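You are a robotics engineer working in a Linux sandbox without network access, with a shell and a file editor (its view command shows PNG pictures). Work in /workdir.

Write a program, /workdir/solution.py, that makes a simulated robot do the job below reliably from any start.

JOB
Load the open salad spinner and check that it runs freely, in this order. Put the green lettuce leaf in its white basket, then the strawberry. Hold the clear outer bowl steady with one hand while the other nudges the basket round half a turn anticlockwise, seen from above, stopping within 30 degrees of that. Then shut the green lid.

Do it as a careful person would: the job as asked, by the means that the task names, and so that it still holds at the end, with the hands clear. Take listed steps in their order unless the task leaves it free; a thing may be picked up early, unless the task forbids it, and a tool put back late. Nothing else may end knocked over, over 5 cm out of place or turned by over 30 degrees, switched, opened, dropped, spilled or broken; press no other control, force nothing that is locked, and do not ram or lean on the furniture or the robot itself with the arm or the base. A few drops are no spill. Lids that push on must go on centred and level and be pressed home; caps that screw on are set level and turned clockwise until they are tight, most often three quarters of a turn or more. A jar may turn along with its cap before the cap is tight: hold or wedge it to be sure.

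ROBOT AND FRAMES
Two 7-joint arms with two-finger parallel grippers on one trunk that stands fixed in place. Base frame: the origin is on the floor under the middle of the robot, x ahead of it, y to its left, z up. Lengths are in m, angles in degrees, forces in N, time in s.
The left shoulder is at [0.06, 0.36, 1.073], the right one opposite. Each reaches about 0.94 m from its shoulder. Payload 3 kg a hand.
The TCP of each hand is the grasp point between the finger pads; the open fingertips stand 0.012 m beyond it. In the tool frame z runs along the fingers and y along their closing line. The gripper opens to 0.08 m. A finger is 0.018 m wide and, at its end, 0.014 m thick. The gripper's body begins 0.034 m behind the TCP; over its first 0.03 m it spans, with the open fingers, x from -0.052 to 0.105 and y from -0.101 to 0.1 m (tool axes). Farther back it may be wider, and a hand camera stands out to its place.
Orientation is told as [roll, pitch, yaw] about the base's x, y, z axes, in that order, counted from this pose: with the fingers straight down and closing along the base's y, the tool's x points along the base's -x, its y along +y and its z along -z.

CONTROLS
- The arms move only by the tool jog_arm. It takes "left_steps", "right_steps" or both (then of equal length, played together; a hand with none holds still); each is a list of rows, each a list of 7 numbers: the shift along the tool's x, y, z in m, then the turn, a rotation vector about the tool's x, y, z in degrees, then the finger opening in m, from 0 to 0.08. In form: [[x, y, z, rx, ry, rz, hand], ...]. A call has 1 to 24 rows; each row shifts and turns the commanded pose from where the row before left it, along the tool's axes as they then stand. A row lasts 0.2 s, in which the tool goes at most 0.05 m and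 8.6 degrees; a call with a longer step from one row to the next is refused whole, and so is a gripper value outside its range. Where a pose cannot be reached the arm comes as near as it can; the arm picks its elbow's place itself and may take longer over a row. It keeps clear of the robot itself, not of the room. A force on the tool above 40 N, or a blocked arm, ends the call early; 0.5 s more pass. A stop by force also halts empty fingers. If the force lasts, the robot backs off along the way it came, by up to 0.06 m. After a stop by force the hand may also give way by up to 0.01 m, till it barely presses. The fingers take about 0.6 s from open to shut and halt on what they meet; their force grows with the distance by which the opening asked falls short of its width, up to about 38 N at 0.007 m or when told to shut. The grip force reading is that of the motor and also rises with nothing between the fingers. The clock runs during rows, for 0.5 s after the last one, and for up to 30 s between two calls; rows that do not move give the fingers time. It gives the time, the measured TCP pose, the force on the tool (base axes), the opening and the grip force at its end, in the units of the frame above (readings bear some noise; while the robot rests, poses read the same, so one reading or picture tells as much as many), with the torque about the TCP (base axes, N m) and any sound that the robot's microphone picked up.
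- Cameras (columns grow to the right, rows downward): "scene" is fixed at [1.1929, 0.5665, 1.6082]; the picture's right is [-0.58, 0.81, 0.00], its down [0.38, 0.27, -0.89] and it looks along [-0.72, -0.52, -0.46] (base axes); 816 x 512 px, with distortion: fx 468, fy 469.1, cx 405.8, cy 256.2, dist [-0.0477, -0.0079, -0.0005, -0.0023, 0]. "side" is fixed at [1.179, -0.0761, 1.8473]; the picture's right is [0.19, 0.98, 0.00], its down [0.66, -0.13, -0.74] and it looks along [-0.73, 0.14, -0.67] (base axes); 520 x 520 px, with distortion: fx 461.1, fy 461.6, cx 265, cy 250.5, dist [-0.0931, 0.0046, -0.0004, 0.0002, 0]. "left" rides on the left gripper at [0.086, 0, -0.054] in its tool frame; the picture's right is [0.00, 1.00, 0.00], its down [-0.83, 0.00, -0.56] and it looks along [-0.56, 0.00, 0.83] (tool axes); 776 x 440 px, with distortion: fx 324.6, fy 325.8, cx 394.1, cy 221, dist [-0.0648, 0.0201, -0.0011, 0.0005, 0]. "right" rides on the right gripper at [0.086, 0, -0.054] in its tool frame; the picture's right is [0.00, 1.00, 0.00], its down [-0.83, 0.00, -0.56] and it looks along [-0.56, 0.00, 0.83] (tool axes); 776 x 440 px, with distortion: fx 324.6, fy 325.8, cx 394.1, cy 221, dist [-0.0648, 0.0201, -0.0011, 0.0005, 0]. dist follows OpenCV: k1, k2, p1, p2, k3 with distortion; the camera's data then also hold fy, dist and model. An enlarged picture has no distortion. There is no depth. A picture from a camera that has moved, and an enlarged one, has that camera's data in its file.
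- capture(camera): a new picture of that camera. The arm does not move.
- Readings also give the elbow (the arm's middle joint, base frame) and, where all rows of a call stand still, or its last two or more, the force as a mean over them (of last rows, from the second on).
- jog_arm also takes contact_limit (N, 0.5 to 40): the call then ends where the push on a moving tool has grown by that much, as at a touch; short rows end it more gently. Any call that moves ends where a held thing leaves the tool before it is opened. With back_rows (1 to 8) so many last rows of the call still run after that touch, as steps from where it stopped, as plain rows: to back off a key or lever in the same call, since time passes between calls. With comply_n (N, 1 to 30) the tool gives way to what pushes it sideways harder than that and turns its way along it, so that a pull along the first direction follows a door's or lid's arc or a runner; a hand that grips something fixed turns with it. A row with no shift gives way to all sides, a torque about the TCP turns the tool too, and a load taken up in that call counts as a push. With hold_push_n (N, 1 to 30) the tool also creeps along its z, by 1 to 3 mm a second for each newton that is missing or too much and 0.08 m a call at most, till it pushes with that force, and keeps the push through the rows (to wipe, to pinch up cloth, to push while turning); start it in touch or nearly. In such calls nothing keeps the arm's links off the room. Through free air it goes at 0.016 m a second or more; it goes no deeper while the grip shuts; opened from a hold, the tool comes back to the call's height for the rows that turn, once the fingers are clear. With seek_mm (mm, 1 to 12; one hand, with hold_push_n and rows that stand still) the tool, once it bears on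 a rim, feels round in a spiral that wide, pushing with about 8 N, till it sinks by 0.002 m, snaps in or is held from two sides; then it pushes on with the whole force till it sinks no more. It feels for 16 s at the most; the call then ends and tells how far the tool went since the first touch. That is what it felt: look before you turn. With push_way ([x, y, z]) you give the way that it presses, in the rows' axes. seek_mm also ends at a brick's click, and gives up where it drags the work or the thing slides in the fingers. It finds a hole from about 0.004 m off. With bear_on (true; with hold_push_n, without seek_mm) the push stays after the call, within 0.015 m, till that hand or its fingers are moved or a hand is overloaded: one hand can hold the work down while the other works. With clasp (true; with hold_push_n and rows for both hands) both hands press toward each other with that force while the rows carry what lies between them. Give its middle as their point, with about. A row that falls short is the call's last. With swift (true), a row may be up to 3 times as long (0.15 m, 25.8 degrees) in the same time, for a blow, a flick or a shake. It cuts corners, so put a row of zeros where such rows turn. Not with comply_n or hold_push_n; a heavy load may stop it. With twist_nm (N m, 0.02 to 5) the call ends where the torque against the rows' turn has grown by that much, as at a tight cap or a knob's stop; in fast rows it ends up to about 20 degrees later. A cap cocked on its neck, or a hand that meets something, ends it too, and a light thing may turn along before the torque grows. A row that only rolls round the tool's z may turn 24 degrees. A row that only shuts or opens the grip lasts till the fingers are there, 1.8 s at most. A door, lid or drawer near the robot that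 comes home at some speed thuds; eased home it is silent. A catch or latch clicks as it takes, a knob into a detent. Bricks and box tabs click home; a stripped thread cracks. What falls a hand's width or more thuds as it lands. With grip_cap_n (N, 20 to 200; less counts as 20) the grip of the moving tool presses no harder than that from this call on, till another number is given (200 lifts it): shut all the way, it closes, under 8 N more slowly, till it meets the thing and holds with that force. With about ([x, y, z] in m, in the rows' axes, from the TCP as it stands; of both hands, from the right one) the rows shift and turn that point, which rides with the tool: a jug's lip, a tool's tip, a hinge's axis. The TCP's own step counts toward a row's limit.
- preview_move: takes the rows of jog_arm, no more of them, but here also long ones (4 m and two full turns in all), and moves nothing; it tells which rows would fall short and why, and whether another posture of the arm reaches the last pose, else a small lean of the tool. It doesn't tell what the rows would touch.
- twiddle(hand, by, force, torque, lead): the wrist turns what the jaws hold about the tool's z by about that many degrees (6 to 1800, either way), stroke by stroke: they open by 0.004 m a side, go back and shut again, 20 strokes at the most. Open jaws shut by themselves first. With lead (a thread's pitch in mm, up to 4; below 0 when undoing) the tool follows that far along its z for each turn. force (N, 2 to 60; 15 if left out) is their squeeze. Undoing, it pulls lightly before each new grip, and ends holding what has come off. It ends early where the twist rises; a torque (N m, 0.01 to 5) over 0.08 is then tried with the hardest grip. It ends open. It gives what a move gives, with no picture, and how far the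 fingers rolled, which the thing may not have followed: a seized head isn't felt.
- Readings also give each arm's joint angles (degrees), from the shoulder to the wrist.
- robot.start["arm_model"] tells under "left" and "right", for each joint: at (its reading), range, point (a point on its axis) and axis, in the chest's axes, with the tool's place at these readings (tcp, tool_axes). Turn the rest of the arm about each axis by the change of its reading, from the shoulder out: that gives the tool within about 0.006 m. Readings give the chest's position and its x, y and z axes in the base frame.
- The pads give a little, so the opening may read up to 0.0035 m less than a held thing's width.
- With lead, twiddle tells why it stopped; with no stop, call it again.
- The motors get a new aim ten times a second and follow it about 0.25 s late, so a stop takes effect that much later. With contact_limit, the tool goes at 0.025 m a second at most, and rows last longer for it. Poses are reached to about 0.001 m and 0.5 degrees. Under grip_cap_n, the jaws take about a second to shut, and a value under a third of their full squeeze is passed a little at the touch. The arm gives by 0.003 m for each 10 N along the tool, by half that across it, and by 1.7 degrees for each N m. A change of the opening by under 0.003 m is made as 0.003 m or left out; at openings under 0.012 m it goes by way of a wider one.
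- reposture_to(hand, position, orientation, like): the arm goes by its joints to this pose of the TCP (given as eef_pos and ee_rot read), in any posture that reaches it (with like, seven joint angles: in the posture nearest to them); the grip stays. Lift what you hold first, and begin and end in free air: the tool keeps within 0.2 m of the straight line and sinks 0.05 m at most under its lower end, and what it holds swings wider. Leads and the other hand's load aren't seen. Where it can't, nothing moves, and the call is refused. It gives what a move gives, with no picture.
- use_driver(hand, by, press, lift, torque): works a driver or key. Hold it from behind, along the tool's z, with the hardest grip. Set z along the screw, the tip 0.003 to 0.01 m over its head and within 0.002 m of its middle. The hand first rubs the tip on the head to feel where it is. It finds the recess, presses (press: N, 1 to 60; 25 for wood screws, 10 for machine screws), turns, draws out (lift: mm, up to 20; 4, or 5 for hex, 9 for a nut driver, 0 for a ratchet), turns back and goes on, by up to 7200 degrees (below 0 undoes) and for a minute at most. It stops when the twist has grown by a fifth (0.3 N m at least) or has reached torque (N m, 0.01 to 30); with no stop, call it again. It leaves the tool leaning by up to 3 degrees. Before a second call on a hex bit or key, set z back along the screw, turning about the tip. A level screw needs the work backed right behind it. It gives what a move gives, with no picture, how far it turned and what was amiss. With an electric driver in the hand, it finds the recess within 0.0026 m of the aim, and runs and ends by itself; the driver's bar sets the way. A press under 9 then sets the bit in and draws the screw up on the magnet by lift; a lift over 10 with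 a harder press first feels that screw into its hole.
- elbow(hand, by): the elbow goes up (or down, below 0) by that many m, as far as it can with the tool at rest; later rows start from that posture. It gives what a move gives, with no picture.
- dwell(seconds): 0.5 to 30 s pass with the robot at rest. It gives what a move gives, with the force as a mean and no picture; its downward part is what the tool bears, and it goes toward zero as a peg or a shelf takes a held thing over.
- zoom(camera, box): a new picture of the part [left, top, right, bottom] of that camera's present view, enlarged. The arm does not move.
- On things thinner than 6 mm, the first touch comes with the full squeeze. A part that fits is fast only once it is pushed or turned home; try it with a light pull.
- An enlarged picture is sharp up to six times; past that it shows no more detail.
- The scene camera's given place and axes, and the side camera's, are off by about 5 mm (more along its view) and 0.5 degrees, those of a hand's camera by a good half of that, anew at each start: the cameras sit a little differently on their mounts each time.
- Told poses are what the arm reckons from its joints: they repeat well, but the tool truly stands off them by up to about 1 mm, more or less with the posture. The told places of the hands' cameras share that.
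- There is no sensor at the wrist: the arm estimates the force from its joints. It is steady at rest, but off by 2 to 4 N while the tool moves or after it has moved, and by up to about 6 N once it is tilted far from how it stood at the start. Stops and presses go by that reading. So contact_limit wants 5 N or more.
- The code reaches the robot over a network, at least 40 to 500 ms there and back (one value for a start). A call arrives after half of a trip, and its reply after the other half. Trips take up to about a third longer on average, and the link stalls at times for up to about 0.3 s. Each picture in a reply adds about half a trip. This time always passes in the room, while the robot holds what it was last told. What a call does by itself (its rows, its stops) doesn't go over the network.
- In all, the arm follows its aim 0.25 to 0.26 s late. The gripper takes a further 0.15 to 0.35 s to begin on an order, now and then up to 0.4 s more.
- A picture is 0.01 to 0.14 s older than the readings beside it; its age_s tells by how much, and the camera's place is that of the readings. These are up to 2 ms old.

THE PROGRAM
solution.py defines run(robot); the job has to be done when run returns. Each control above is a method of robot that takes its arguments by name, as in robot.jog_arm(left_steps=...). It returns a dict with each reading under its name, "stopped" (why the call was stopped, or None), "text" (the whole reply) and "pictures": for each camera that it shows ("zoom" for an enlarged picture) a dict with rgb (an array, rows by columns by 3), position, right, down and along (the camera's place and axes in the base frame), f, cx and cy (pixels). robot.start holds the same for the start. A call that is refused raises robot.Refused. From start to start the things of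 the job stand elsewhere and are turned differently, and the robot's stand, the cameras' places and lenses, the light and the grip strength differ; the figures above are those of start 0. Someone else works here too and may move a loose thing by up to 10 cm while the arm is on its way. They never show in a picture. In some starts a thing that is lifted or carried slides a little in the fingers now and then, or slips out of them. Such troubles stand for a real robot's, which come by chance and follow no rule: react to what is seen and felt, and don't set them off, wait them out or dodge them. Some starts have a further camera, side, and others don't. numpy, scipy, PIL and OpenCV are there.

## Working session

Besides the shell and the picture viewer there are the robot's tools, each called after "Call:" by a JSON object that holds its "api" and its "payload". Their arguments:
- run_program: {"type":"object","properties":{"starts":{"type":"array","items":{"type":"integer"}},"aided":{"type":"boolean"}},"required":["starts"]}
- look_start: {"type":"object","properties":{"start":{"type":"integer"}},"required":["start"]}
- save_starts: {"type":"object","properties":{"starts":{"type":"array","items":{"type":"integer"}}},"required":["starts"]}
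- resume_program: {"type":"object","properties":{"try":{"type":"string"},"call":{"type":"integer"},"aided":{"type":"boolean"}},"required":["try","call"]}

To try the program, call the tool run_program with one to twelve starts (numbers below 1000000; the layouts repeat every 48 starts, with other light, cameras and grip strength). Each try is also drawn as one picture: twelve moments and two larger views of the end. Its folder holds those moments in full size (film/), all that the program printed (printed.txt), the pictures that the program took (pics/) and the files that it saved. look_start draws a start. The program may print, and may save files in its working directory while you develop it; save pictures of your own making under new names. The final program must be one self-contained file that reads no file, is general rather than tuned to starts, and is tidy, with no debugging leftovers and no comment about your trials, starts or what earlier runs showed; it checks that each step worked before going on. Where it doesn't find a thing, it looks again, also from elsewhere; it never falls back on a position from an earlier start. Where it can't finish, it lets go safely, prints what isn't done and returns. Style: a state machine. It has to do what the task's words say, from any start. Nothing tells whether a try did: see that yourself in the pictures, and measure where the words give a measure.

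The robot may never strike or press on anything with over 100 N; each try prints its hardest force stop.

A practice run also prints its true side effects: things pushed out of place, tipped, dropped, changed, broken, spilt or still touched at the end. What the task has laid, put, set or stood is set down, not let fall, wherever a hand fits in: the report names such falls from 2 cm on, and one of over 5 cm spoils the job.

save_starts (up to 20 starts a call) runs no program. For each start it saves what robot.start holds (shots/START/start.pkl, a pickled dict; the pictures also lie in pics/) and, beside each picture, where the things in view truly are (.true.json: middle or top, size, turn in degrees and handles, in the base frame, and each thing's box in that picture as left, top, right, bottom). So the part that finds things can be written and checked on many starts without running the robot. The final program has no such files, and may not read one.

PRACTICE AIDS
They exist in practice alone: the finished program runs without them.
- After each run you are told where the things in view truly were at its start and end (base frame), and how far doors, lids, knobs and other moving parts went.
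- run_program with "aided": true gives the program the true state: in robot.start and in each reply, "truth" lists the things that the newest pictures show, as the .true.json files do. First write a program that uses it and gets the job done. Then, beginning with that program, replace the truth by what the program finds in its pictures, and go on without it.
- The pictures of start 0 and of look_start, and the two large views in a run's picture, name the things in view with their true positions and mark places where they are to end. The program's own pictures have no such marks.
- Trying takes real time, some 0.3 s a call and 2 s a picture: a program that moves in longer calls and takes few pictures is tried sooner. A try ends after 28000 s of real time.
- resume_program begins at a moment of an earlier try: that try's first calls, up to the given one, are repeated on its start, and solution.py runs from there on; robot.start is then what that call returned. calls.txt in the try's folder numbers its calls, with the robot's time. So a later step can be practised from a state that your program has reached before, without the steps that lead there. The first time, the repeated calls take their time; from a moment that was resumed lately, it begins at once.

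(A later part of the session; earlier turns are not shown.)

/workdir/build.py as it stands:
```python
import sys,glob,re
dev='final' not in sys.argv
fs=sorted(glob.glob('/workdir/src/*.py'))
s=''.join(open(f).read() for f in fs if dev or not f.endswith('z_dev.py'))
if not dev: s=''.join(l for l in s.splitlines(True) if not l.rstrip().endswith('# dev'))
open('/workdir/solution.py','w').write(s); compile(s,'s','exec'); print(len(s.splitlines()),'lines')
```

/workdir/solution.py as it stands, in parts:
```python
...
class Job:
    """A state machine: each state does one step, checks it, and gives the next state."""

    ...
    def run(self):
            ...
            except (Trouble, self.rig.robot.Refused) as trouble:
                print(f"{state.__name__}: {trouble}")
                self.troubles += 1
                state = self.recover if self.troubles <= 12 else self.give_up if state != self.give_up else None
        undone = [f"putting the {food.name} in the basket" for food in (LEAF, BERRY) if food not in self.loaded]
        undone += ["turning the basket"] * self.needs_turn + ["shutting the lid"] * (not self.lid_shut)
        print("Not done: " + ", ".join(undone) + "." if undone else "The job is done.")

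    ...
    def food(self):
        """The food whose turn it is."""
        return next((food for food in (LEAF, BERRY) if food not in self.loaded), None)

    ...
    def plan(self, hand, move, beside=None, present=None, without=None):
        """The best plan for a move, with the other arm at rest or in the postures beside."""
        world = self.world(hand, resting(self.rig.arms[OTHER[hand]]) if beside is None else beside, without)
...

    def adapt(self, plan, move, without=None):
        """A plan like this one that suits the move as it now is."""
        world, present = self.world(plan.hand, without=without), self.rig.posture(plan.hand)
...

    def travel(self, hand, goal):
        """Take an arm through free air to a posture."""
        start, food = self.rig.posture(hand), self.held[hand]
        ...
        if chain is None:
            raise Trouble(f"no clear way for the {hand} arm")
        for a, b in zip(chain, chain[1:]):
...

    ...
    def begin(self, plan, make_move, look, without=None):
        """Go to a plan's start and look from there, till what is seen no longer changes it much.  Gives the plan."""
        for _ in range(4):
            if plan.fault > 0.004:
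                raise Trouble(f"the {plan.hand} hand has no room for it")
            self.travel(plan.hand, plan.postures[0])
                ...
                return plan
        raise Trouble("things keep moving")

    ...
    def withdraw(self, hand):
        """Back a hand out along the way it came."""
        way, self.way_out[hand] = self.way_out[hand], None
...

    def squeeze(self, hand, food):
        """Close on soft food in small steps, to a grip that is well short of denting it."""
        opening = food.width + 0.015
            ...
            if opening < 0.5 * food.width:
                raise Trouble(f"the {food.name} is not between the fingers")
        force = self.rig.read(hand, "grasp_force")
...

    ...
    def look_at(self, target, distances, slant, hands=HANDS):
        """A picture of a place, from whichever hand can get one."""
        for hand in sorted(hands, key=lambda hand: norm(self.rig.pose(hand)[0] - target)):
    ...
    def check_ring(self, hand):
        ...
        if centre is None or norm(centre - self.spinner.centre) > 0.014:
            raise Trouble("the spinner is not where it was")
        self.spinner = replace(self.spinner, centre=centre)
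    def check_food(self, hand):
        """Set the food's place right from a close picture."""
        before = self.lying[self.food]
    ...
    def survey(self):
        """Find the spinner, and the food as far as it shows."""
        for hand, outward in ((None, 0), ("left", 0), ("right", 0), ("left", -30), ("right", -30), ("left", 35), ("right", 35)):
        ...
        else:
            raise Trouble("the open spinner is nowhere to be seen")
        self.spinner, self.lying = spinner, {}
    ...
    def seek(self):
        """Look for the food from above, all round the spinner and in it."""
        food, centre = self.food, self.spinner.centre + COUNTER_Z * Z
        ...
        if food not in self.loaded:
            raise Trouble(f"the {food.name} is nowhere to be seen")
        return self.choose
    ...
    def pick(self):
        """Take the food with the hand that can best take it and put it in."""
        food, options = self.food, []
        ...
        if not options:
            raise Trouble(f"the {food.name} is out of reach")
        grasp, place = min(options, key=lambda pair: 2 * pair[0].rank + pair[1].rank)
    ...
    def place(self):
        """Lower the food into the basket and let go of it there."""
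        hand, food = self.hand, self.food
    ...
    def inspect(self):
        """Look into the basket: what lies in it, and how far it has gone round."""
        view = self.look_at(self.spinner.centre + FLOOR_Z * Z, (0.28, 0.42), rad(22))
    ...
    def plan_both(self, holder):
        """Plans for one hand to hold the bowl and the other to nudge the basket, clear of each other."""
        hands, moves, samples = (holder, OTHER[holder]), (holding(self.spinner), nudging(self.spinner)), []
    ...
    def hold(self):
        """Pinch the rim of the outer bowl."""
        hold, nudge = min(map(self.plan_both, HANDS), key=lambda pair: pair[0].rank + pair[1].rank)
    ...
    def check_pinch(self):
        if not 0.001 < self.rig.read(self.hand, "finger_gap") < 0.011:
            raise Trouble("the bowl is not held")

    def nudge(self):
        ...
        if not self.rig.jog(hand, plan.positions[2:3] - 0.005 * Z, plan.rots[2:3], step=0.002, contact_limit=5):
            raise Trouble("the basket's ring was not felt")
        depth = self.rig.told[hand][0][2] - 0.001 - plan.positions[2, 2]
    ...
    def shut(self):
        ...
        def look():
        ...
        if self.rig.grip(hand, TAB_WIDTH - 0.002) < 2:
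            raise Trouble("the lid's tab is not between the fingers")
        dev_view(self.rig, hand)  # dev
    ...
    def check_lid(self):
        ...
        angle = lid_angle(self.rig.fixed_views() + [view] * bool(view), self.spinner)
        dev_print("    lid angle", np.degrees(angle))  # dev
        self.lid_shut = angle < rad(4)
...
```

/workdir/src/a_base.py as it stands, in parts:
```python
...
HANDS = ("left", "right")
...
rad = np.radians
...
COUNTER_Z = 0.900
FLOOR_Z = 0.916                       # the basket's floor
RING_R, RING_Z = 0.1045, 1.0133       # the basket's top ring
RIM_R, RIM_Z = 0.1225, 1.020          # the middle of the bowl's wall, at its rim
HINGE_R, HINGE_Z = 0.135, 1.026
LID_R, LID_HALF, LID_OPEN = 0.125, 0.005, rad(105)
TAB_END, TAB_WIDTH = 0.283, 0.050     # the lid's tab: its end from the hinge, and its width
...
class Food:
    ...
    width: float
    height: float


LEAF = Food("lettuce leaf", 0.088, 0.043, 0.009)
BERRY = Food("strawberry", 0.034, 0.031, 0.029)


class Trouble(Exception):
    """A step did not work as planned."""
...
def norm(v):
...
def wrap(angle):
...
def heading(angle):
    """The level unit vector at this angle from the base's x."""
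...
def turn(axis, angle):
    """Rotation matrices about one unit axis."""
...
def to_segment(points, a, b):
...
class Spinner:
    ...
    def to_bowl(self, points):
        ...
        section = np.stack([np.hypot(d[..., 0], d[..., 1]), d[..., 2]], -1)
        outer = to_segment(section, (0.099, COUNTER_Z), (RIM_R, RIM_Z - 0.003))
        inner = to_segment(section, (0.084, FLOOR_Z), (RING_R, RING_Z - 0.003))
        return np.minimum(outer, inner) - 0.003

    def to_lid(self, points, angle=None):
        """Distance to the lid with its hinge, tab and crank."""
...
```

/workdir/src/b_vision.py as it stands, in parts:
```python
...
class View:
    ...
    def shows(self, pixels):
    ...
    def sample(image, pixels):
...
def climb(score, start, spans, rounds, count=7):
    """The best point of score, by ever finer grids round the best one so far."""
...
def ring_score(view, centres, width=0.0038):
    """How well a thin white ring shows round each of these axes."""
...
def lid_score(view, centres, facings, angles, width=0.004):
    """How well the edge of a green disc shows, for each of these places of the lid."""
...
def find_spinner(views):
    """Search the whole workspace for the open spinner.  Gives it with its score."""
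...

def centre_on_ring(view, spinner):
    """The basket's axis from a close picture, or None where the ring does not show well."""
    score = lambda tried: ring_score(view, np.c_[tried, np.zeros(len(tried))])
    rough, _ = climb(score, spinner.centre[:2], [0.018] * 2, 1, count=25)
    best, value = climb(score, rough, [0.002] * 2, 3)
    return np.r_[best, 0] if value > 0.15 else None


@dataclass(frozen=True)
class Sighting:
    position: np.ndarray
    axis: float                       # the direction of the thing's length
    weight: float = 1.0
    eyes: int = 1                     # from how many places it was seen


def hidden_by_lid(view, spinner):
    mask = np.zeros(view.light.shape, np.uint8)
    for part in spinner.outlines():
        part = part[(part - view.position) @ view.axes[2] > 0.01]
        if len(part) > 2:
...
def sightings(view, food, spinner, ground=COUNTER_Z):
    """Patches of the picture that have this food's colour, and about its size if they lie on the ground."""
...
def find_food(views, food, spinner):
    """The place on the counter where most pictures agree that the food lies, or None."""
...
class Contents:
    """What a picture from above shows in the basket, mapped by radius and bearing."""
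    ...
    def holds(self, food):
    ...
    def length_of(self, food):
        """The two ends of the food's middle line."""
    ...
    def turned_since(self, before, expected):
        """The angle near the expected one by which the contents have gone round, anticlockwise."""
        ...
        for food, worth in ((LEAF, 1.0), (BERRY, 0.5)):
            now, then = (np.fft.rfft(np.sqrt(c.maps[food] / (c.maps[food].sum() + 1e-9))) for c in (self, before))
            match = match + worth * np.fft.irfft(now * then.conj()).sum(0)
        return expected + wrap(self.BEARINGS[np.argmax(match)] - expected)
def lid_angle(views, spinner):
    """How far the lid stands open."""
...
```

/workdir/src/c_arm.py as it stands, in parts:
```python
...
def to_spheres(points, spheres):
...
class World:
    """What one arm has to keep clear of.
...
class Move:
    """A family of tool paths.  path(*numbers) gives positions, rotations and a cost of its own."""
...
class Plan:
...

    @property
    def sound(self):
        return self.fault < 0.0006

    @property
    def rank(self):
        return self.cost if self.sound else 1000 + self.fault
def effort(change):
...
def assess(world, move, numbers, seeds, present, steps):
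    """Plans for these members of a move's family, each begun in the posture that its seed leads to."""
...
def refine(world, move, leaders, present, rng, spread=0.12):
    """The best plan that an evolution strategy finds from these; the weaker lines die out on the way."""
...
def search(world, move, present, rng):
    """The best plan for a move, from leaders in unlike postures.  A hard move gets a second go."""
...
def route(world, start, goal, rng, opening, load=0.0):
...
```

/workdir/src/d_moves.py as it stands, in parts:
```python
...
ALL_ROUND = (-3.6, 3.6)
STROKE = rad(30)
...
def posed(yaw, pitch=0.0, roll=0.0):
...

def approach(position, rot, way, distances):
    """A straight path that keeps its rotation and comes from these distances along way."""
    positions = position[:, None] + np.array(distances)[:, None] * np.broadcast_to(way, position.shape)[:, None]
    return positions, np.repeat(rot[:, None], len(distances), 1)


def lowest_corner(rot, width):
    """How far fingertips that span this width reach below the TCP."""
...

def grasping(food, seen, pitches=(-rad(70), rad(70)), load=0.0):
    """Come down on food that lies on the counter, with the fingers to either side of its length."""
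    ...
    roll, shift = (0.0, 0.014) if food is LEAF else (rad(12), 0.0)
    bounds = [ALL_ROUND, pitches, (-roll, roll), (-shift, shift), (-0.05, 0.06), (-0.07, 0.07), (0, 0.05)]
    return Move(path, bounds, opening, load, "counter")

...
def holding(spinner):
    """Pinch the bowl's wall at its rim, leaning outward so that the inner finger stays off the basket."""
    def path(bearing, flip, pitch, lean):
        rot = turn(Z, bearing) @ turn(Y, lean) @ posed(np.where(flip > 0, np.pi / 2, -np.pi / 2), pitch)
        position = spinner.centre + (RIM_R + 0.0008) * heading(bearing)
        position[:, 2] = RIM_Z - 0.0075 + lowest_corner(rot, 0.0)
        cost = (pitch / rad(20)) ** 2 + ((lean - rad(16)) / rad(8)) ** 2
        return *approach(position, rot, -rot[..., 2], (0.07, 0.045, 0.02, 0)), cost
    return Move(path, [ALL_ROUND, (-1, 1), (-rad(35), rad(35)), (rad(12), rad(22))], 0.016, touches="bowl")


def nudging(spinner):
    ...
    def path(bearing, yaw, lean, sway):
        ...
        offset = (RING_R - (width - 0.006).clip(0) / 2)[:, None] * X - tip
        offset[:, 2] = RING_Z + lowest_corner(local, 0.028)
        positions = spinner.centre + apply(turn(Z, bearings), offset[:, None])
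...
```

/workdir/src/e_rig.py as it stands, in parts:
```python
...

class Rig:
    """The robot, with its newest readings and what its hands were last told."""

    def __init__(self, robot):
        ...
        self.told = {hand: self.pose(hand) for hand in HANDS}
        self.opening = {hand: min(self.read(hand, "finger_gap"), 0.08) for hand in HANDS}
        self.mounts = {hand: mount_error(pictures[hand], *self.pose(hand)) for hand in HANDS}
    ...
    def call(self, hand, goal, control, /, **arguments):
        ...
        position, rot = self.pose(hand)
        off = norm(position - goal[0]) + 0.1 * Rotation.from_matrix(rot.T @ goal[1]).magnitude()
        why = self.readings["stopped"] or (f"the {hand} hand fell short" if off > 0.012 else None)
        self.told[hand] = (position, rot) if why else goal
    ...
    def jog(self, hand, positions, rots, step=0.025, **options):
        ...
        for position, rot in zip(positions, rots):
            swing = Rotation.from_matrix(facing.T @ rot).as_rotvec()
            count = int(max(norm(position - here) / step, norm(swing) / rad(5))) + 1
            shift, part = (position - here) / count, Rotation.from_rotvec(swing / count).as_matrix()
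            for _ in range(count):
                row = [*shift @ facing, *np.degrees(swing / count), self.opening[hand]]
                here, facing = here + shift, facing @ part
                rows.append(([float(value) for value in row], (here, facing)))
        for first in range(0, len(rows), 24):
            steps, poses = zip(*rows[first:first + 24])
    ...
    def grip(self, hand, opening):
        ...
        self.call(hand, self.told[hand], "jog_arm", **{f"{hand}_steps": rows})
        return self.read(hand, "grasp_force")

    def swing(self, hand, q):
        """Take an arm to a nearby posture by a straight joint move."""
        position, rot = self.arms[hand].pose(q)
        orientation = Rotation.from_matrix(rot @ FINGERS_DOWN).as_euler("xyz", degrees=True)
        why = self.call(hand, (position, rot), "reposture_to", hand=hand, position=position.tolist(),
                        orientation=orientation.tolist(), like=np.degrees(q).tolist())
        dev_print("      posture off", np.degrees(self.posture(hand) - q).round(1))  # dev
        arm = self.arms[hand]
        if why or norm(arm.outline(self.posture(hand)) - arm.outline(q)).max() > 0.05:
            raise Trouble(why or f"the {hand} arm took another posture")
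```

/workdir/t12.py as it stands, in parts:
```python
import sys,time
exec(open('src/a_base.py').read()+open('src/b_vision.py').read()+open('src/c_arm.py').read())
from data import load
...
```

```bash
cd /workdir && cp -r src tmp/src_v1 && python - <<'E'
def sub(p,*pairs):
    s=open(p).read()
    for a,b in pairs:
        assert s.count(a)==1,(p,a,s.count(a))
        s=s.replace(a,b)
    open(p,'w').write(s)
sub('src/a_base.py',
("""RING_R, RING_Z = 0.1045, 1.0133       # the basket's top ring
RIM_R, RIM_Z = 0.1225, 1.020          # the middle of the bowl's wall, at its rim
""","""RING_R, RING_Z = 0.1045, 1.0133       # the middle of the basket's top ring
RING_TOP = 1.015
RIM_R, RIM_Z = 0.120, 1.020           # the middle of the bowl's wall, at its rim
WALL_LEAN, FLAT = rad(11.8), rad(30)  # the wall is made of twelve flats, with a corner at the hinge
"""),
("""        outer = to_segment(section, (0.099, COUNTER_Z), (RIM_R, RIM_Z - 0.003))
        inner = to_segment(section, (0.084, FLOOR_Z), (RING_R, RING_Z - 0.003))
        return np.minimum(outer, inner) - 0.003
""","""        outer = to_segment(section, (0.098, COUNTER_Z), (RIM_R + 0.001, RIM_Z - 0.003))
        inner = to_segment(section, (0.083, FLOOR_Z), (RING_R, RING_TOP - 0.003))
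        return np.minimum(outer, inner) - 0.004
"""))
sub('src/b_vision.py',
('''def centre_on_ring(view, spinner):
    """The basket's axis from a close picture, or None where the ring does not show well."""
    score = lambda tried: ring_score(view, np.c_[tried, np.zeros(len(tried))])
    rough, _ = climb(score, spinner.centre[:2], [0.018] * 2, 1, count=25)
    best, value = climb(score, rough, [0.002] * 2, 3)
    return np.r_[best, 0] if value > 0.15 else None
''','''def centre_on_ring(view, spinner):
    """The spinner with its axis set right from a close picture, or None where the ring does not show there."""
    def score(tried):
        return ring_score(view, np.c_[tried, np.zeros(len(tried))])

    rough, _ = climb(score, spinner.centre[:2], [0.018] * 2, 1, count=25)
    best, value = climb(score, rough, [0.002] * 2, 3)
    dev_print("    ring score %.2f" % value)  # dev
    if value > 0.15 and norm(best - spinner.centre[:2]) < 0.015:
        return replace(spinner, centre=np.r_[best, 0])
    return None


def face_by_lid(view, spinner):
    """The spinner with its facing set right from a close picture, or None where the lid's edge does not show there."""
    (facing,), value = climb(lambda tried: lid_score(view, spinner.centre, tried[:, 0], spinner.lid),
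                             [spinner.facing], [rad(5)], 2, count=21)
    dev_print("    lid score %.2f" % value)  # dev
    return replace(spinner, facing=facing) if value > 0.1 else None
'''),
("""            now, then = (np.fft.rfft(np.sqrt(c.maps[food] / (c.maps[food].sum() + 1e-9))) for c in (self, before))
""","""            now, then = (np.fft.rfft(np.sqrt(contents.maps[food])) for contents in (self, before))
"""))
sub('src/d_moves.py',
('''    """Pinch the bowl's wall at its rim, leaning outward so that the inner finger stays off the basket."""
    def path(bearing, flip, pitch, lean):
        rot = turn(Z, bearing) @ turn(Y, lean) @ posed(np.where(flip > 0, np.pi / 2, -np.pi / 2), pitch)
        position = spinner.centre + (RIM_R + 0.0008) * heading(bearing)
        position[:, 2] = RIM_Z - 0.0075 + lowest_corner(rot, 0.0)
        cost = (pitch / rad(20)) ** 2 + ((lean - rad(16)) / rad(8)) ** 2
        return *approach(position, rot, -rot[..., 2], (0.07, 0.045, 0.02, 0)), cost
    return Move(path, [ALL_ROUND, (-1, 1), (-rad(35), rad(35)), (rad(12), rad(22))], 0.016, touches="bowl")
''','''    """Pinch the bowl's rim square on one of its flats, so that it is not twisted, and above the basket's ring."""
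    def path(aside, flip, pitch):
        bearing = spinner.facing + FLAT * (aside // FLAT + 0.5)
        rot = turn(Z, bearing) @ turn(Y, WALL_LEAN) @ posed(np.where(flip > 0, np.pi / 2, -np.pi / 2), pitch)
        above = lowest_corner(rot, 0.0)[:, None] - 0.006
        position = spinner.centre + (RIM_R + np.tan(WALL_LEAN) * above) * heading(bearing) + (RIM_Z + above) * Z
        positions = position[:, None] - np.array([[0.07], [0.045], [0.02], [0]]) * rot[:, None, :, 2]
        return positions, np.repeat(rot[:, None], 4, 1), (pitch / rad(20)) ** 2
    return Move(path, [ALL_ROUND, (-1, 1), (-rad(35), rad(35))], 0.018, touches="bowl")
'''),
('''def approach(position, rot, way, distances):
    """A straight path that keeps its rotation and comes from these distances along way."""
    positions = position[:, None] + np.array(distances)[:, None] * np.broadcast_to(way, position.shape)[:, None]
    return positions, np.repeat(rot[:, None], len(distances), 1)


''',''),
("offset[:, 2] = RING_Z + lowest_corner(local, 0.028)","offset[:, 2] = RING_TOP + lowest_corner(local, 0.028)"),
("def grasping(food, seen, pitches=(-rad(70), rad(70)), load=0.0):","def grasping(food, seen):"),
("    bounds = [ALL_ROUND, pitches, (-roll, roll), (-shift, shift), (-0.05, 0.06), (-0.07, 0.07), (0, 0.05)]\n    return Move(path, bounds, opening, load, \"counter\")",
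 "    bounds = [ALL_ROUND, (-rad(70), rad(70)), (-roll, roll), (-shift, shift), (-0.05, 0.06), (-0.07, 0.07), (0, 0.05)]\n    return Move(path, bounds, opening, touches=\"counter\")"),
)
sub('src/e_rig.py',
("""            swing = Rotation.from_matrix(facing.T @ rot).as_rotvec()
            count = int(max(norm(position - here) / step, norm(swing) / rad(5))) + 1
            shift, part = (position - here) / count, Rotation.from_rotvec(swing / count).as_matrix()
            for _ in range(count):
                row = [*shift @ facing, *np.degrees(swing / count), self.opening[hand]]
                here, facing = here + shift, facing @ part
                rows.append(([float(value) for value in row], (here, facing)))
""","""            count = int(max(norm(position - here) / step, norm(degrees_between(facing, rot)) / 5)) + 1
            for left in range(count, 0, -1):
                shift, swing = ((position - here) @ facing / left).round(4), (degrees_between(facing, rot) / left).round(1)
                here, facing = here + facing @ shift, facing @ Rotation.from_rotvec(swing, degrees=True).as_matrix()
                rows.append(([*shift.tolist(), *swing.tolist(), self.opening[hand]], (here, facing)))
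"""),
("""        off = norm(position - goal[0]) + 0.1 * Rotation.from_matrix(rot.T @ goal[1]).magnitude()
""","""        off = norm(position - goal[0]) + 0.0017 * norm(degrees_between(rot, goal[1]))
"""),
("""class Rig:
""",'''def degrees_between(rot, other):
    """The turn from one rotation to another, as a rotation vector in the first one's axes."""
    return Rotation.from_matrix(rot.T @ other).as_rotvec(degrees=True)


class Rig:
'''),
("""        position, rot = self.arms[hand].pose(q)
        orientation""","""        arm = self.arms[hand]
        position, rot = arm.pose(q)
        orientation"""),
("""        arm = self.arms[hand]
        if why or norm""","""        if why or norm"""),
("""        dev_print("      posture off", np.degrees(self.posture(hand) - q).round(1))  # dev
""",""),
)
E
cat > src/f_job.py <<'E'


# ---------------------------------------------------------------- the job

OTHER = {"left": "right", "right": "left"}
TOUCH = 6.0                           # N: what stops a guarded move
PATIENCE = 12                         # how many troubles the job may meet
LOOKOUTS = [(hand, outward) for outward in (0, -30, 35) for hand in HANDS]


class Job:
    """A state machine: each state does one step, checks it, and gives the next state."""

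    def __init__(self, robot):
        self.rig = Rig(robot)
        self.rng = np.random.default_rng(0)
        self.views = self.rig.first_views
        self.spinner = None
        self.lying = {}               # where each food was last seen on the counter
        self.clear_spots = []         # places on the counter that are known to be free of other things
        self.grasp = None             # the plan by which the food in hand was taken
        self.holder = None            # the hand on the bowl's rim
        self.next_plan = None         # what one state has planned for the next
        self.way_out = {}             # for each hand that is among things, the poses that lead out
        self.loaded = []
        self.contents = self.contents_at_first = None
        self.turned = 0.0
        self.lid_shut = False
        self.troubles = 0

    def run(self):
        state = self.survey
        while state:
            dev_state(self, state)  # dev
            try:
                state = state()
            except (Trouble, self.rig.robot.Refused) as trouble:
                print(f"{state.__name__}: {trouble}")
                self.troubles += 1
                state = self.recover if self.troubles <= PATIENCE else self.give_up if state != self.give_up else None
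        undone = [f"putting the {food.name} in the basket" for food in (LEAF, BERRY) if food not in self.loaded]
        undone += ["turning the basket"] * self.needs_turn + ["shutting the lid"] * (not self.lid_shut)
        print("Not done: " + ", ".join(undone) + "." if undone else "The job is done.")
        dev_end(self)  # dev

    @property
    def food(self):
        """The food whose turn it is."""
        return next((food for food in (LEAF, BERRY) if food not in self.loaded), None)

    @property
    def needs_turn(self):
        return bool(abs(self.turned - np.pi) > rad(15))

    # ------------------------------------------------------------ moving

    def world(self, hand, other_postures=None, without=None):
        other = self.rig.arms[OTHER[hand]]
        outline = other.outline(self.rig.posture(other.hand) if other_postures is None else other_postures)
        lying = [ball for food, seen in self.lying.items() if food is not without for ball in food.balls(seen)]
        return World(self.rig.arms[hand], outline, self.spinner, lying, self.clear_spots)

    def plan(self, hand, move, beside=None, present=None, without=None):
        """The best plan for a move, with the other arm at rest or in the postures beside."""
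        world = self.world(hand, resting(self.rig.arms[OTHER[hand]]) if beside is None else beside, without)
        plan = search(world, move, self.rig.posture(hand) if present is None else present, self.rng)
        dev_plan(plan, move)  # dev
        return plan

    def adapt(self, plan, move, without=None):
        """A plan like this one that suits the move as it now is."""
        world, present = self.world(plan.hand, without=without), self.rig.posture(plan.hand)
        same = assess(world, move, plan.numbers[None], present[None], present, 8)[0]
        if same.fault > plan.fault + 0.001:
            same = min(same, refine(world, move, [same], present, self.rng, 0.03), key=lambda plan: plan.rank)
        dev_plan(same, move)  # dev
        return same

    def travel(self, hand, goal):
        """Take an arm through free air to a posture."""
        start = self.rig.posture(hand)
        if effort(goal - start) < 0.02:
            return
        load = self.food.length / 2 if self.carries(hand) else 0.0
        chain = route(self.world(hand), start, goal, self.rng, self.rig.opening[hand], load)
        if chain is None:
            raise Trouble(f"no clear way for the {hand} arm")
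        for a, b in zip(chain, chain[1:]):
            for q in np.linspace(a, b, int(effort(b - a) / 0.8) + 2)[1:]:
                self.rig.swing(hand, q)
                self.check_load()

    def park(self, hand):
        self.travel(hand, resting(self.rig.arms[hand]))

    def begin(self, plan, make_move, look, without=None):
        """Go to a plan's start and look from there, till what is seen no longer changes it much.  Gives the plan."""
        for _ in range(4):
            if not plan.usable:
                raise Trouble(f"the {plan.hand} hand has no room for it")
            self.travel(plan.hand, plan.postures[0])
            look(plan.hand)
            plan = self.adapt(plan, make_move(), without)
            if plan.usable and effort(plan.postures[0] - self.rig.posture(plan.hand)) < 0.1:
                return plan
        raise Trouble("things keep moving")

    def enter(self, plan, first, last, short=0.0):
        """Go along a part of a plan, noting the way back.  A touch may stop the hand that much short of its end."""
        positions, rots = plan.positions[:last + 1], plan.rots[:last + 1]
        why = self.rig.jog(plan.hand, positions[first:], rots[first:], contact_limit=TOUCH)
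        left = norm(positions - self.rig.told[plan.hand][0])
        passed = max(np.argmin(left), 1)
        self.way_out[plan.hand] = positions[passed - 1::-1], rots[passed - 1::-1]
        if why and left[-1] > short:
            raise Trouble(why)

    def withdraw(self, hand):
        """Back a hand out along the way it came."""
        if hand in self.way_out:
            self.rig.move(hand, *self.way_out.pop(hand), step=0.015)

    def let_go(self, hand):
        self.rig.grip(hand, self.rig.read(hand, "finger_gap") + 0.012)
        if self.carries(hand):
            self.grasp = None
        self.withdraw(hand)

    def carries(self, hand):
        return self.grasp is not None and self.grasp.hand == hand

    def squeeze(self, hand, food):
        """Close on soft food in small steps, to a grip that is well short of denting it."""
        opening = food.width + 0.006
        force = self.rig.grip(hand, opening)
        while force < 2.5:
            opening -= 0.001 if force > 0.6 else 0.002
            if opening < 0.6 * food.width:
                raise Trouble(f"the {food.name} is not between the fingers")
            self.rig.grip(hand, opening + 0.006)      # the jaws make no steps under 0.003
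            force = self.rig.grip(hand, opening)

    def still_carries(self):
        """Whether the food is still in hand.  A grip that has slackened is tightened first."""
        hand = self.grasp.hand
        if self.rig.read(hand, "grasp_force") < 1.0 and self.rig.grip(hand, self.rig.opening[hand] - 0.003) < 1.0:
            self.grasp = None
        return self.grasp is not None

    def check_load(self):
        if self.grasp and not self.still_carries():
            raise Trouble(f"the {self.food.name} has slipped out")

    def check_pinch(self, *_):
        if not 0.001 < self.rig.read(self.holder, "finger_gap") < 0.008:
            raise Trouble("the bowl is not held")

    # ------------------------------------------------------------ looking

    def look_at(self, target, distances, slant):
        """A picture of a place, from whichever hand can get one."""
        for hand in sorted(HANDS, key=lambda hand: norm(self.rig.pose(hand)[0] - target)):
            plan = self.plan(hand, looking(target, self.spinner, distances, slant))
            if plan.rank < 8:
                self.park(OTHER[hand])
                self.travel(hand, plan.postures[0])
                return self.rig.view(hand)
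        return None

    def set_spinner(self, spinner):
        if spinner is None:
            raise Trouble("the spinner is not where it was")
        self.spinner = spinner
        dev_spinner(spinner)  # dev

    def check_ring(self, hand):
        self.set_spinner(centre_on_ring(self.rig.view(hand), self.spinner))

    def check_tab(self, hand):
        self.set_spinner(face_by_lid(self.rig.view(hand), self.spinner))

    def check_food(self, hand):
        """Set the food's place right from a close picture."""
        food, before = self.food, self.lying[self.food]
        seen = [s for s in sightings(self.rig.view(hand), food, self.spinner) if norm(s.position - before.position) < 0.15]
        if not seen:
            raise Trouble(f"the {food.name} is not where it was")
        seen = max(seen, key=lambda s: s.weight)
        self.note(food, replace(seen, axis=before.axis + wrap(2 * (seen.axis - before.axis)) / 2))

    def note(self, food, seen):
        self.lying[food] = seen
        self.clear_spots.append(seen.position)
        dev_food(food, seen)  # dev

    # ------------------------------------------------------------ states

    def survey(self):
        """Find the spinner, and the food as far as it shows."""
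        for hand, outward in [(None, None)] + LOOKOUTS:
            if hand:
                self.park(OTHER[hand])
                self.travel(hand, resting(self.rig.arms[hand], outward))
                self.views.append(self.rig.view(hand))
            spinner, score = find_spinner(self.views)
            dev_print("    spinner score %.2f" % score)  # dev
            if score > 0.5 or self.spinner is None:
                self.set_spinner(spinner)
            if score > 1.0:
                break
        else:
            raise Trouble("the open spinner is nowhere to be seen")
        self.lying = {}
        for food in (LEAF, BERRY):
            if food not in self.loaded and not (self.grasp and food is self.food):
                seen = find_food(self.views, food, spinner)
                if seen and seen.eyes > 1:
                    self.note(food, seen)
        return self.choose

    def choose(self):
        if self.grasp:
            return self.place
        if self.food:
            return self.pick if self.food in self.lying else self.seek
        if not self.contents:
            return self.inspect
        if self.needs_turn:
            return self.hold
        return self.retire if self.lid_shut else self.shut

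    def seek(self):
        """Look for the food from above, all round the spinner and in it."""
        food, centre = self.food, self.spinner.centre + COUNTER_Z * Z
        views = self.rig.fixed_views()
        hint = find_food(self.views + views, food, self.spinner)
        ahead = np.arctan2(centre[1], centre[0])
        sides = sorted((centre + far * heading(ahead + side) for side in (-np.pi / 2, np.pi / 2) for far in (0.25, 0.45)),
                       key=lambda spot: self.spinner.to_lid(spot))
        for target in ([hint.position] * 2 if hint else []) + sides + [centre - 0.2 * heading(ahead), centre + 0.2 * heading(ahead)]:
            view = self.look_at(target, (0.4, 0.55), rad(35))
            views += [view] if view else []
            seen = find_food(views, food, self.spinner)
            if seen and (seen.eyes > 1 or any(s.weight > 0.6 for s in view and sightings(view, food, self.spinner) or ())):
                self.note(food, seen)
                return self.pick
        self.inspect()
        if food not in self.loaded:
            raise Trouble(f"the {food.name} is nowhere to be seen")
        return self.choose

    def grasping(self):
        return grasping(self.food, self.lying[self.food])

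    def placing(self, grasp):
        taken = [self.contents.length_of(food) for food in self.loaded]
        return placing(self.food, self.spinner, grasp.numbers[1], taken)

    def pick(self):
        """Take the food with the hand that can best take it and put it in."""
        food, options = self.food, []
        for hand in sorted(HANDS, key=lambda hand: norm(self.rig.arms[hand].shoulder - self.lying[food].position)):
            grasp = self.plan(hand, self.grasping(), without=food)
            if grasp.usable:
                options.append((grasp, self.plan(hand, self.placing(grasp), present=grasp.postures[0], without=food)))
                if sum(plan.rank for plan in options[-1]) < 6:
                    break
        if not options:
            raise Trouble(f"the {food.name} is out of reach")
        grasp, place = min(options, key=lambda pair: 2 * pair[0].rank + pair[1].rank)
        hand = grasp.hand
        self.park(OTHER[hand])
        self.rig.grip(hand, self.grasping().opening)
        grasp = self.begin(grasp, self.grasping, self.check_food, food)
        aim = self.lying[food]
        self.enter(grasp, 0, 3)
        self.check_food(hand)
        if norm(self.lying[food].position - aim.position) > 0.009 or abs(self.lying[food].axis - aim.axis) > rad(15):
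            raise Trouble(f"the {food.name} has been moved")
        self.enter(grasp, 4, 5, short=0.004)
        self.squeeze(hand, food)
        del self.lying[food]
        self.grasp, self.next_plan = grasp, place
        self.withdraw(hand)
        self.check_load()
        return self.place

    def place(self):
        """Lower the food into the basket and let go of it there."""
        grasp, hand = self.grasp, self.grasp.hand
        plan, self.next_plan = self.next_plan or self.plan(hand, self.placing(grasp)), None
        plan = self.begin(plan, lambda: self.placing(grasp), self.check_ring)
        self.enter(plan, 0, 6, short=0.015)
        dev_view(self.rig, hand)  # dev
        self.let_go(hand)
        return self.inspect

    def inspect(self):
        """Look into the basket: what lies in it, and how far it has gone round."""
        view = self.look_at(self.spinner.centre + FLOOR_Z * Z, (0.28, 0.42), rad(22))
        self.set_spinner(view and centre_on_ring(view, self.spinner))
        self.set_spinner(face_by_lid(view, self.spinner) or self.spinner)
        self.contents = Contents(view, self.spinner)
        self.loaded = [food for food in (LEAF, BERRY) if self.contents.holds(food)]
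        if not self.food:
            self.contents_at_first = self.contents_at_first or self.contents
            self.turned = self.contents.turned_since(self.contents_at_first, self.turned)
        dev_contents(self, self.contents)  # dev
        return self.choose

    def plan_both(self, holder):
        """Plans for one hand to hold the bowl and the other to nudge the basket, clear of each other."""
        hands, moves, samples = (holder, OTHER[holder]), (holding(self.spinner), nudging(self.spinner)), []
        for hand, move in zip(hands, moves):
            world = self.world(hand, resting(self.rig.arms[OTHER[hand]]))
            samples.append(sample(world, move, self.rig.posture(hand), self.rng)[:250])
        nudgers = np.array([self.rig.arms[hands[1]].outline(plan.postures[[2, 5]]) for plan in samples[1]])
        costs = np.array([plan.cost + 150 * plan.fault for plan in samples[1]])

        def together(hold):
            room = (to_spheres(nudgers[..., :3], self.rig.arms[holder].outline(hold.postures[-1])) - nudgers[..., 3]).min(1)
            return hold.cost + 150 * hold.fault + (costs + 80 * (0.05 - room).clip(0)).min()

        nudge = self.plan(hands[1], moves[1], min(samples[0], key=together).postures[-1])
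        return self.plan(holder, moves[0], nudge.postures[[0, 2, 5]]), nudge

    def hold(self):
        """Pinch the rim of the outer bowl."""
        hold, nudge = min(map(self.plan_both, HANDS), key=lambda pair: pair[0].rank + pair[1].rank)
        self.holder, self.next_plan = hold.hand, nudge
        self.park(nudge.hand)
        self.rig.grip(hold.hand, holding(self.spinner).opening)
        hold = self.begin(hold, lambda: holding(self.spinner), self.check_ring)
        self.enter(hold, 0, 3, short=0.002)
        self.rig.grip(hold.hand, 0.0)
        self.check_pinch()
        self.check_ring(hold.hand)
        return self.nudge

    def nudge(self):
        """Take the basket round in short strokes, watched by the hand that holds the bowl."""
        hand, self.contents = self.next_plan.hand, None
        self.rig.grip(hand, 0.0)
        plan = self.begin(self.next_plan, lambda: nudging(self.spinner), self.check_pinch)
        self.enter(plan, 0, 1)
        self.way_out[hand] = plan.positions[1::-1], plan.rots[1::-1]
        spot, rot = plan.positions[2], plan.rots[2]
        touched = self.rig.jog(hand, [spot - 0.005 * Z], [rot], step=0.002, contact_limit=5)
        height = self.rig.told[hand][0][2] - spot[2]
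        if not touched or height > 0.004:
            raise Trouble("the basket's ring was not felt")
        self.rig.move(hand, [spot + 0.012 * Z], [rot])
        spot = spot + (min(height, 0.001) - 0.0012) * Z
        for _ in range(12):
            missing = np.pi - self.turned
            if abs(missing) < rad(8):
                break
            stroke = np.clip(missing, -STROKE, STROKE)
            swings = turn(Z, STROKE / 2 + stroke * np.linspace(-0.5, 0.5, 11))
            arc, rots = self.spinner.centre + swings @ (spot - self.spinner.centre), swings @ rot
            self.rig.move(hand, arc[[5, 0, 0, 0, 0]] + np.outer((0.012, 0.012, 0.003, 0, 0), Z), rots[[5, 0, 0, 0, 0]])
            self.turned += stroke
            self.rig.move(hand, arc, rots)
            self.rig.move(hand, arc[-1] + np.outer((0.003, 0.012), Z), rots[[-1, -1]])
            self.check_pinch()
            seen = Contents(self.rig.view(self.holder), self.spinner)
            self.turned = seen.turned_since(self.contents_at_first, self.turned)
            dev_contents(self, seen)  # dev
        else:
            raise Trouble("the basket does not follow")
        self.next_plan = None
        self.withdraw(hand)
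        self.let_go(self.holder)
        return self.inspect

    def shutting(self):
        return shutting(self.spinner, (0.0, rad(40)))

    def shut(self):
        """Lead the lid down by its tab, and ease it home."""
        plan = min((self.plan(hand, self.shutting()) for hand in HANDS), key=lambda plan: plan.rank)
        hand = plan.hand
        self.park(OTHER[hand])
        self.rig.grip(hand, self.shutting().opening)
        plan = self.begin(plan, self.shutting, self.check_tab)
        self.enter(plan, 0, 2)
        self.rig.grip(hand, TAB_WIDTH + 0.004)
        if self.rig.grip(hand, TAB_WIDTH - 0.002) < 2:
            raise Trouble("the lid's tab is not between the fingers")
        dev_view(self.rig, hand)  # dev
        if not self.rig.jog(hand, plan.positions[3:-2], plan.rots[3:-2], step=0.012):
            dev_view(self.rig, hand)  # dev
            self.rig.jog(hand, [plan.positions[-2] - 0.003 * Z], [plan.rots[-2]], step=0.003, contact_limit=TOUCH)
        dev_view(self.rig, hand)  # dev
        position, rot = self.rig.told[hand]
        self.way_out[hand] = [position - 0.05 * rot[:, 2]], [rot]
        self.spinner = replace(self.spinner, lid=0.0)
        self.let_go(hand)
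        return self.check_lid

    def check_lid(self):
        views = self.rig.fixed_views() + [self.rig.view(hand) for hand in HANDS]
        self.spinner = replace(self.spinner, lid=lid_angle(views, self.spinner))
        view = self.look_at(self.spinner.centre + HINGE_Z * Z, (0.3, 0.45), rad(45))
        self.spinner = replace(self.spinner, lid=lid_angle(views + [view] * bool(view), self.spinner))
        dev_print("    lid angle", np.degrees(self.spinner.lid))  # dev
        self.lid_shut = self.spinner.lid < rad(4)
        if not self.lid_shut:
            self.troubles += 1
        return self.choose if self.troubles <= PATIENCE else self.give_up

    def retire(self):
        for hand in HANDS:
            self.park(hand)

    def free_hands(self):
        """Get the hands out of whatever they were doing.  Food that is held stays in hand."""
        self.next_plan = None
        for hand in reversed(list(self.way_out)):
            if self.carries(hand) and self.still_carries():
                self.withdraw(hand)
            else:
                self.let_go(hand)
        if self.grasp:
            self.still_carries()

    def recover(self):
        """Free the hands and take stock again."""
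        self.free_hands()
        if self.spinner.lid != LID_OPEN:
            return self.check_lid
        self.views = self.rig.fixed_views() + [self.rig.view(hand) for hand in HANDS]
        return self.survey

    def give_up(self):
        """Put back what is in hand, and clear away."""
        self.free_hands()
        if self.grasp:
            self.travel(self.grasp.hand, self.grasp.postures[0])
            self.enter(self.grasp, 0, 5, short=0.03)
            self.let_go(self.grasp.hand)
        return self.retire()


def run(robot):
    Job(robot).run()
E
cat > src/z_dev.py <<'E'


np.set_printoptions(precision=4, suppress=True, linewidth=220)
_T = {}; _LOG = []
def dev_print(*a): print(*a)
def dev_state(job, state):
    if not _T: dev_truth(job.rig.robot.start)
    _LOG.append(state.__name__); print('STATE', state.__name__, job.rig.readings['time_s'])
def dev_end(job):
    print('\n'*3 + '.' * 1500); print('STATES', ' '.join(s for s in _LOG if s != 'choose'), '| troubles', job.troubles)
def dev_truth(reply):
    th = {t['name']: t for t in reply.get('truth', []) if 'top' not in t}
    out = []
    for k, t in th.items():
        if k in ('lettuce leaf', 'strawberry', 'salad spinner'): v = (t['centre'], t['yaw'], t['tilt'])
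        elif k in ('salad spinner basket', 'salad spinner lid'): v = t['now']
        else: continue
        if k not in _T or _T[k]['v'] != v: out.append('%s %s' % (k.split()[-1], v))
        _T[k] = dict(t, v=v)
    if out: print('        truth', ' | '.join(out))
def dev_spinner(sp):
    if 'salad spinner basket' in _T and 'salad spinner lid' in _T:
        c = np.array(_T['salad spinner basket']['pivot']); h = np.array(_T['salad spinner lid']['pivot']) - c
        print('    spinner', sp.centre[:2], '%.1f' % np.degrees(sp.facing), 'ERR', ((sp.centre - c)[:2] * 1000).round(1), '%.1f' % np.degrees(wrap(sp.facing - np.arctan2(h[1], h[0]))))
    else: print('    spinner', sp.centre[:2], '%.1f' % np.degrees(sp.facing))
def dev_food(food, seen):
    t = _T.get(food.name)
    print('    food', food.name, seen.position[:2], '%.0f w %.2f eyes %d' % (np.degrees(seen.axis), seen.weight, seen.eyes),
          *(['ERR', ((seen.position - t['centre'])[:2] * 1000).round(1), '%.0f' % ((food is LEAF) * np.degrees(wrap(2 * (seen.axis - rad(t['yaw'] + 90)))) / 2)] if t else []))
def dev_contents(job, c):
    print('    contents', ['%.2f' % m.sum() for m in c.maps.values()], 'turned %.0f' % np.degrees(job.turned), 'true', _T.get('salad spinner basket', {}).get('now'))
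def dev_view(rig, hand):
    rig.view(hand)
def dev_call(rig, hand, control, goal, arguments):
    r = rig.readings; p, R = rig.pose(hand)
    extra = [l for l in r['text'].split('\n') if 'heard' in l or 'reach' in l]
    print('      %6.1f %s %s at %s off %s F %s gap %.4f/%.4f %.1f N' % (r['time_s'], hand, control[:6], p, ((p - goal[0]) * 1000).round(1), rig.read(hand, 'wrist_force'),
          r[hand + '_finger_gap'], rig.opening[hand], r[hand + '_grasp_force']), (r['stopped'] or '')[:90], *extra)
def dev_plan(plan, move):
    print('    plan', move.path.__qualname__.split('.')[0], plan.hand, 'cost %.2f fault %.4f' % (plan.cost, plan.fault), plan.numbers.round(3), np.degrees(plan.postures[0]).round())
E
python - <<'E'
def sub(p,*pairs):
    s=open(p).read()
    for a,b in pairs:
        assert s.count(a)==1,(p,a,s.count(a))
        s=s.replace(a,b)
    open(p,'w').write(s)
sub('/workdir/src/a_base.py',("""    height: float

""",'''    height: float

    def balls(self, seen):
        """Spheres (x, y, z, radius) that cover it where it was seen lying."""
        middle = seen.position + (self.height - self.width) / 2 * Z
        return [[*middle + k * (self.length - self.width) / 2 * heading(seen.axis), self.width / 2] for k in (-1, 0, 1)]

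'''))
sub('/workdir/src/c_arm.py',("""    @property
    def rank(self):""","""    @property
    def usable(self):
        return self.fault < 0.004

    @property
    def rank(self):"""))
E
cd /workdir && python build.py
```

```text
1442 lines
```

Call:
{"api": "run_program", "payload": {"starts": [23], "aided": true}}

```text
start 23: the program ran to its end; ended at 306 s after 174 calls; force stops 0; side effects: leaf broken; picture: runs/010_start23/film.png
truly, at the start (base frame, m): lettuce leaf middle [0.566, -0.242, 0.904], turned -113.0 degrees; salad spinner basket top [0.598, 0.02, 0.916], turned -90.0 degrees; strawberry middle [0.707, 0.45, 0.914], turned 84.0 degrees; salad spinner middle [0.606, 0.02, 0.964], turned -90.0 degrees; salad spinner basket middle [0.598, 0.02, 0.947], turned to -0.0 degrees (shut 0.0, open 360.0); salad spinner lid middle [0.771, 0.02, 1.158], turned to 105.0 degrees (shut 0.0, open 105.0)
truly, at the end (base frame, m): lettuce leaf middle [0.586, -0.024, 0.92], turned 54.0 degrees; strawberry middle [0.625, 0.039, 0.93], turned -144.0 degrees; salad spinner middle [0.604, 0.018, 0.964], turned -90.0 degrees; salad spinner basket middle [0.597, 0.018, 0.947], turned to 178.7 degrees (shut 0.0, open 360.0); salad spinner lid middle [0.595, 0.018, 1.029], turned to -0.0 degrees (shut 0.0, open 105.0)
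truly, parts that move: salad spinner basket turns from 0 (shut) to 360 (open) degrees: -0 at the start, -0 to -0 on the way, -0 at the end; salad spinner lid turns from 0 (shut) to 105 (open) degrees: 105 at the start, -0 to 105 on the way, -0 at the end; salad spinner crank turns from 0 (shut) to 360 (open) degrees: -0 at the start, -0 to 0.5 on the way, 0.5 at the end; cutlery top drawer slides from 0 (shut) to 380 (open) mm: 0 at the start, 0 to 0 on the way, 0 at the end; cutlery second drawer slides from 0 (shut) to 380 (open) mm: 0 at the start, 0 to 0 on the way, 0 at the end; salad spinner basket turns from 0 (shut) to 360 (open) degrees: -0.1 at the start, -0.1 to -0.1 on the way, -0.1 at the end; salad spinner basket turns from 0 (shut) to 360 (open) degrees: -0.1 at the start, -0.3 to 59.9 on the way, 59.8 at the end; salad spinner basket turns from 0 (shut) to 360 (open) degrees: 59.7 at the start, 59.7 to 178.8 on the way, 178.8 at the end
 off [-1.3 -0.7  0.4] F [ 0.8 -2.4 -0.9] gap 0.0620/0.0618 0.0 N 
STATE check_lid 294.8
    plan looking left cost 0.72 fault 0.0000 [ 1.341  0.2   -2.28   0.381] [ 18.   9.  24.  76. -28.  91. -89.]
       297.8 left repost at [0.5373 0.028  1.1886] off [ 0.3 -0.2 -0.3] F [ 0.7 -2.8 -0.5] gap 0.0620/0.0618 0.2 N 
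       299.7 left repost at [0.5859 0.044  1.3156] off [0.4 0.2 0.5] F [-0.3 -0.9 -0.2] gap 0.0620/0.0618 0.1 N 
    lid angle 0.0
STATE choose 299.7
STATE retire 299.7
       302.1 left repost at [0.5816 0.3412 1.378 ] off [ 0.7 -1.3 -0.3] F [-3.1 -1.1 -0.9] gap 0.0620/0.0618 0.1 N 
       304.6 left repost at [0.4351 0.5475 1.4291] off [ 0.4 -0.5 -0.3] F [-1.1 -1.8  0.9] gap 0.0620/0.0618 0.1 N 
       306.2 left repost at [0.2381 0.614  1.4667] off [ 0.1  0.  -0.5] F [-1.   0.8  1.5] gap 0.0620/0.0618 0.1 N 
The job is done.



............................................................................................................................................................................................................................................................................................................................................................................................................................................................................................................................................................................................................................................................................................................................................................................................................................................................................................................................................................................................................................................................................................................................................................................................................................................................................................................................................................................................................................................................................................................................................................
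STATES survey pick recover survey pick place inspect pick recover survey pick place inspect hold nudge inspect shut check_lid retire | troubles 2
```

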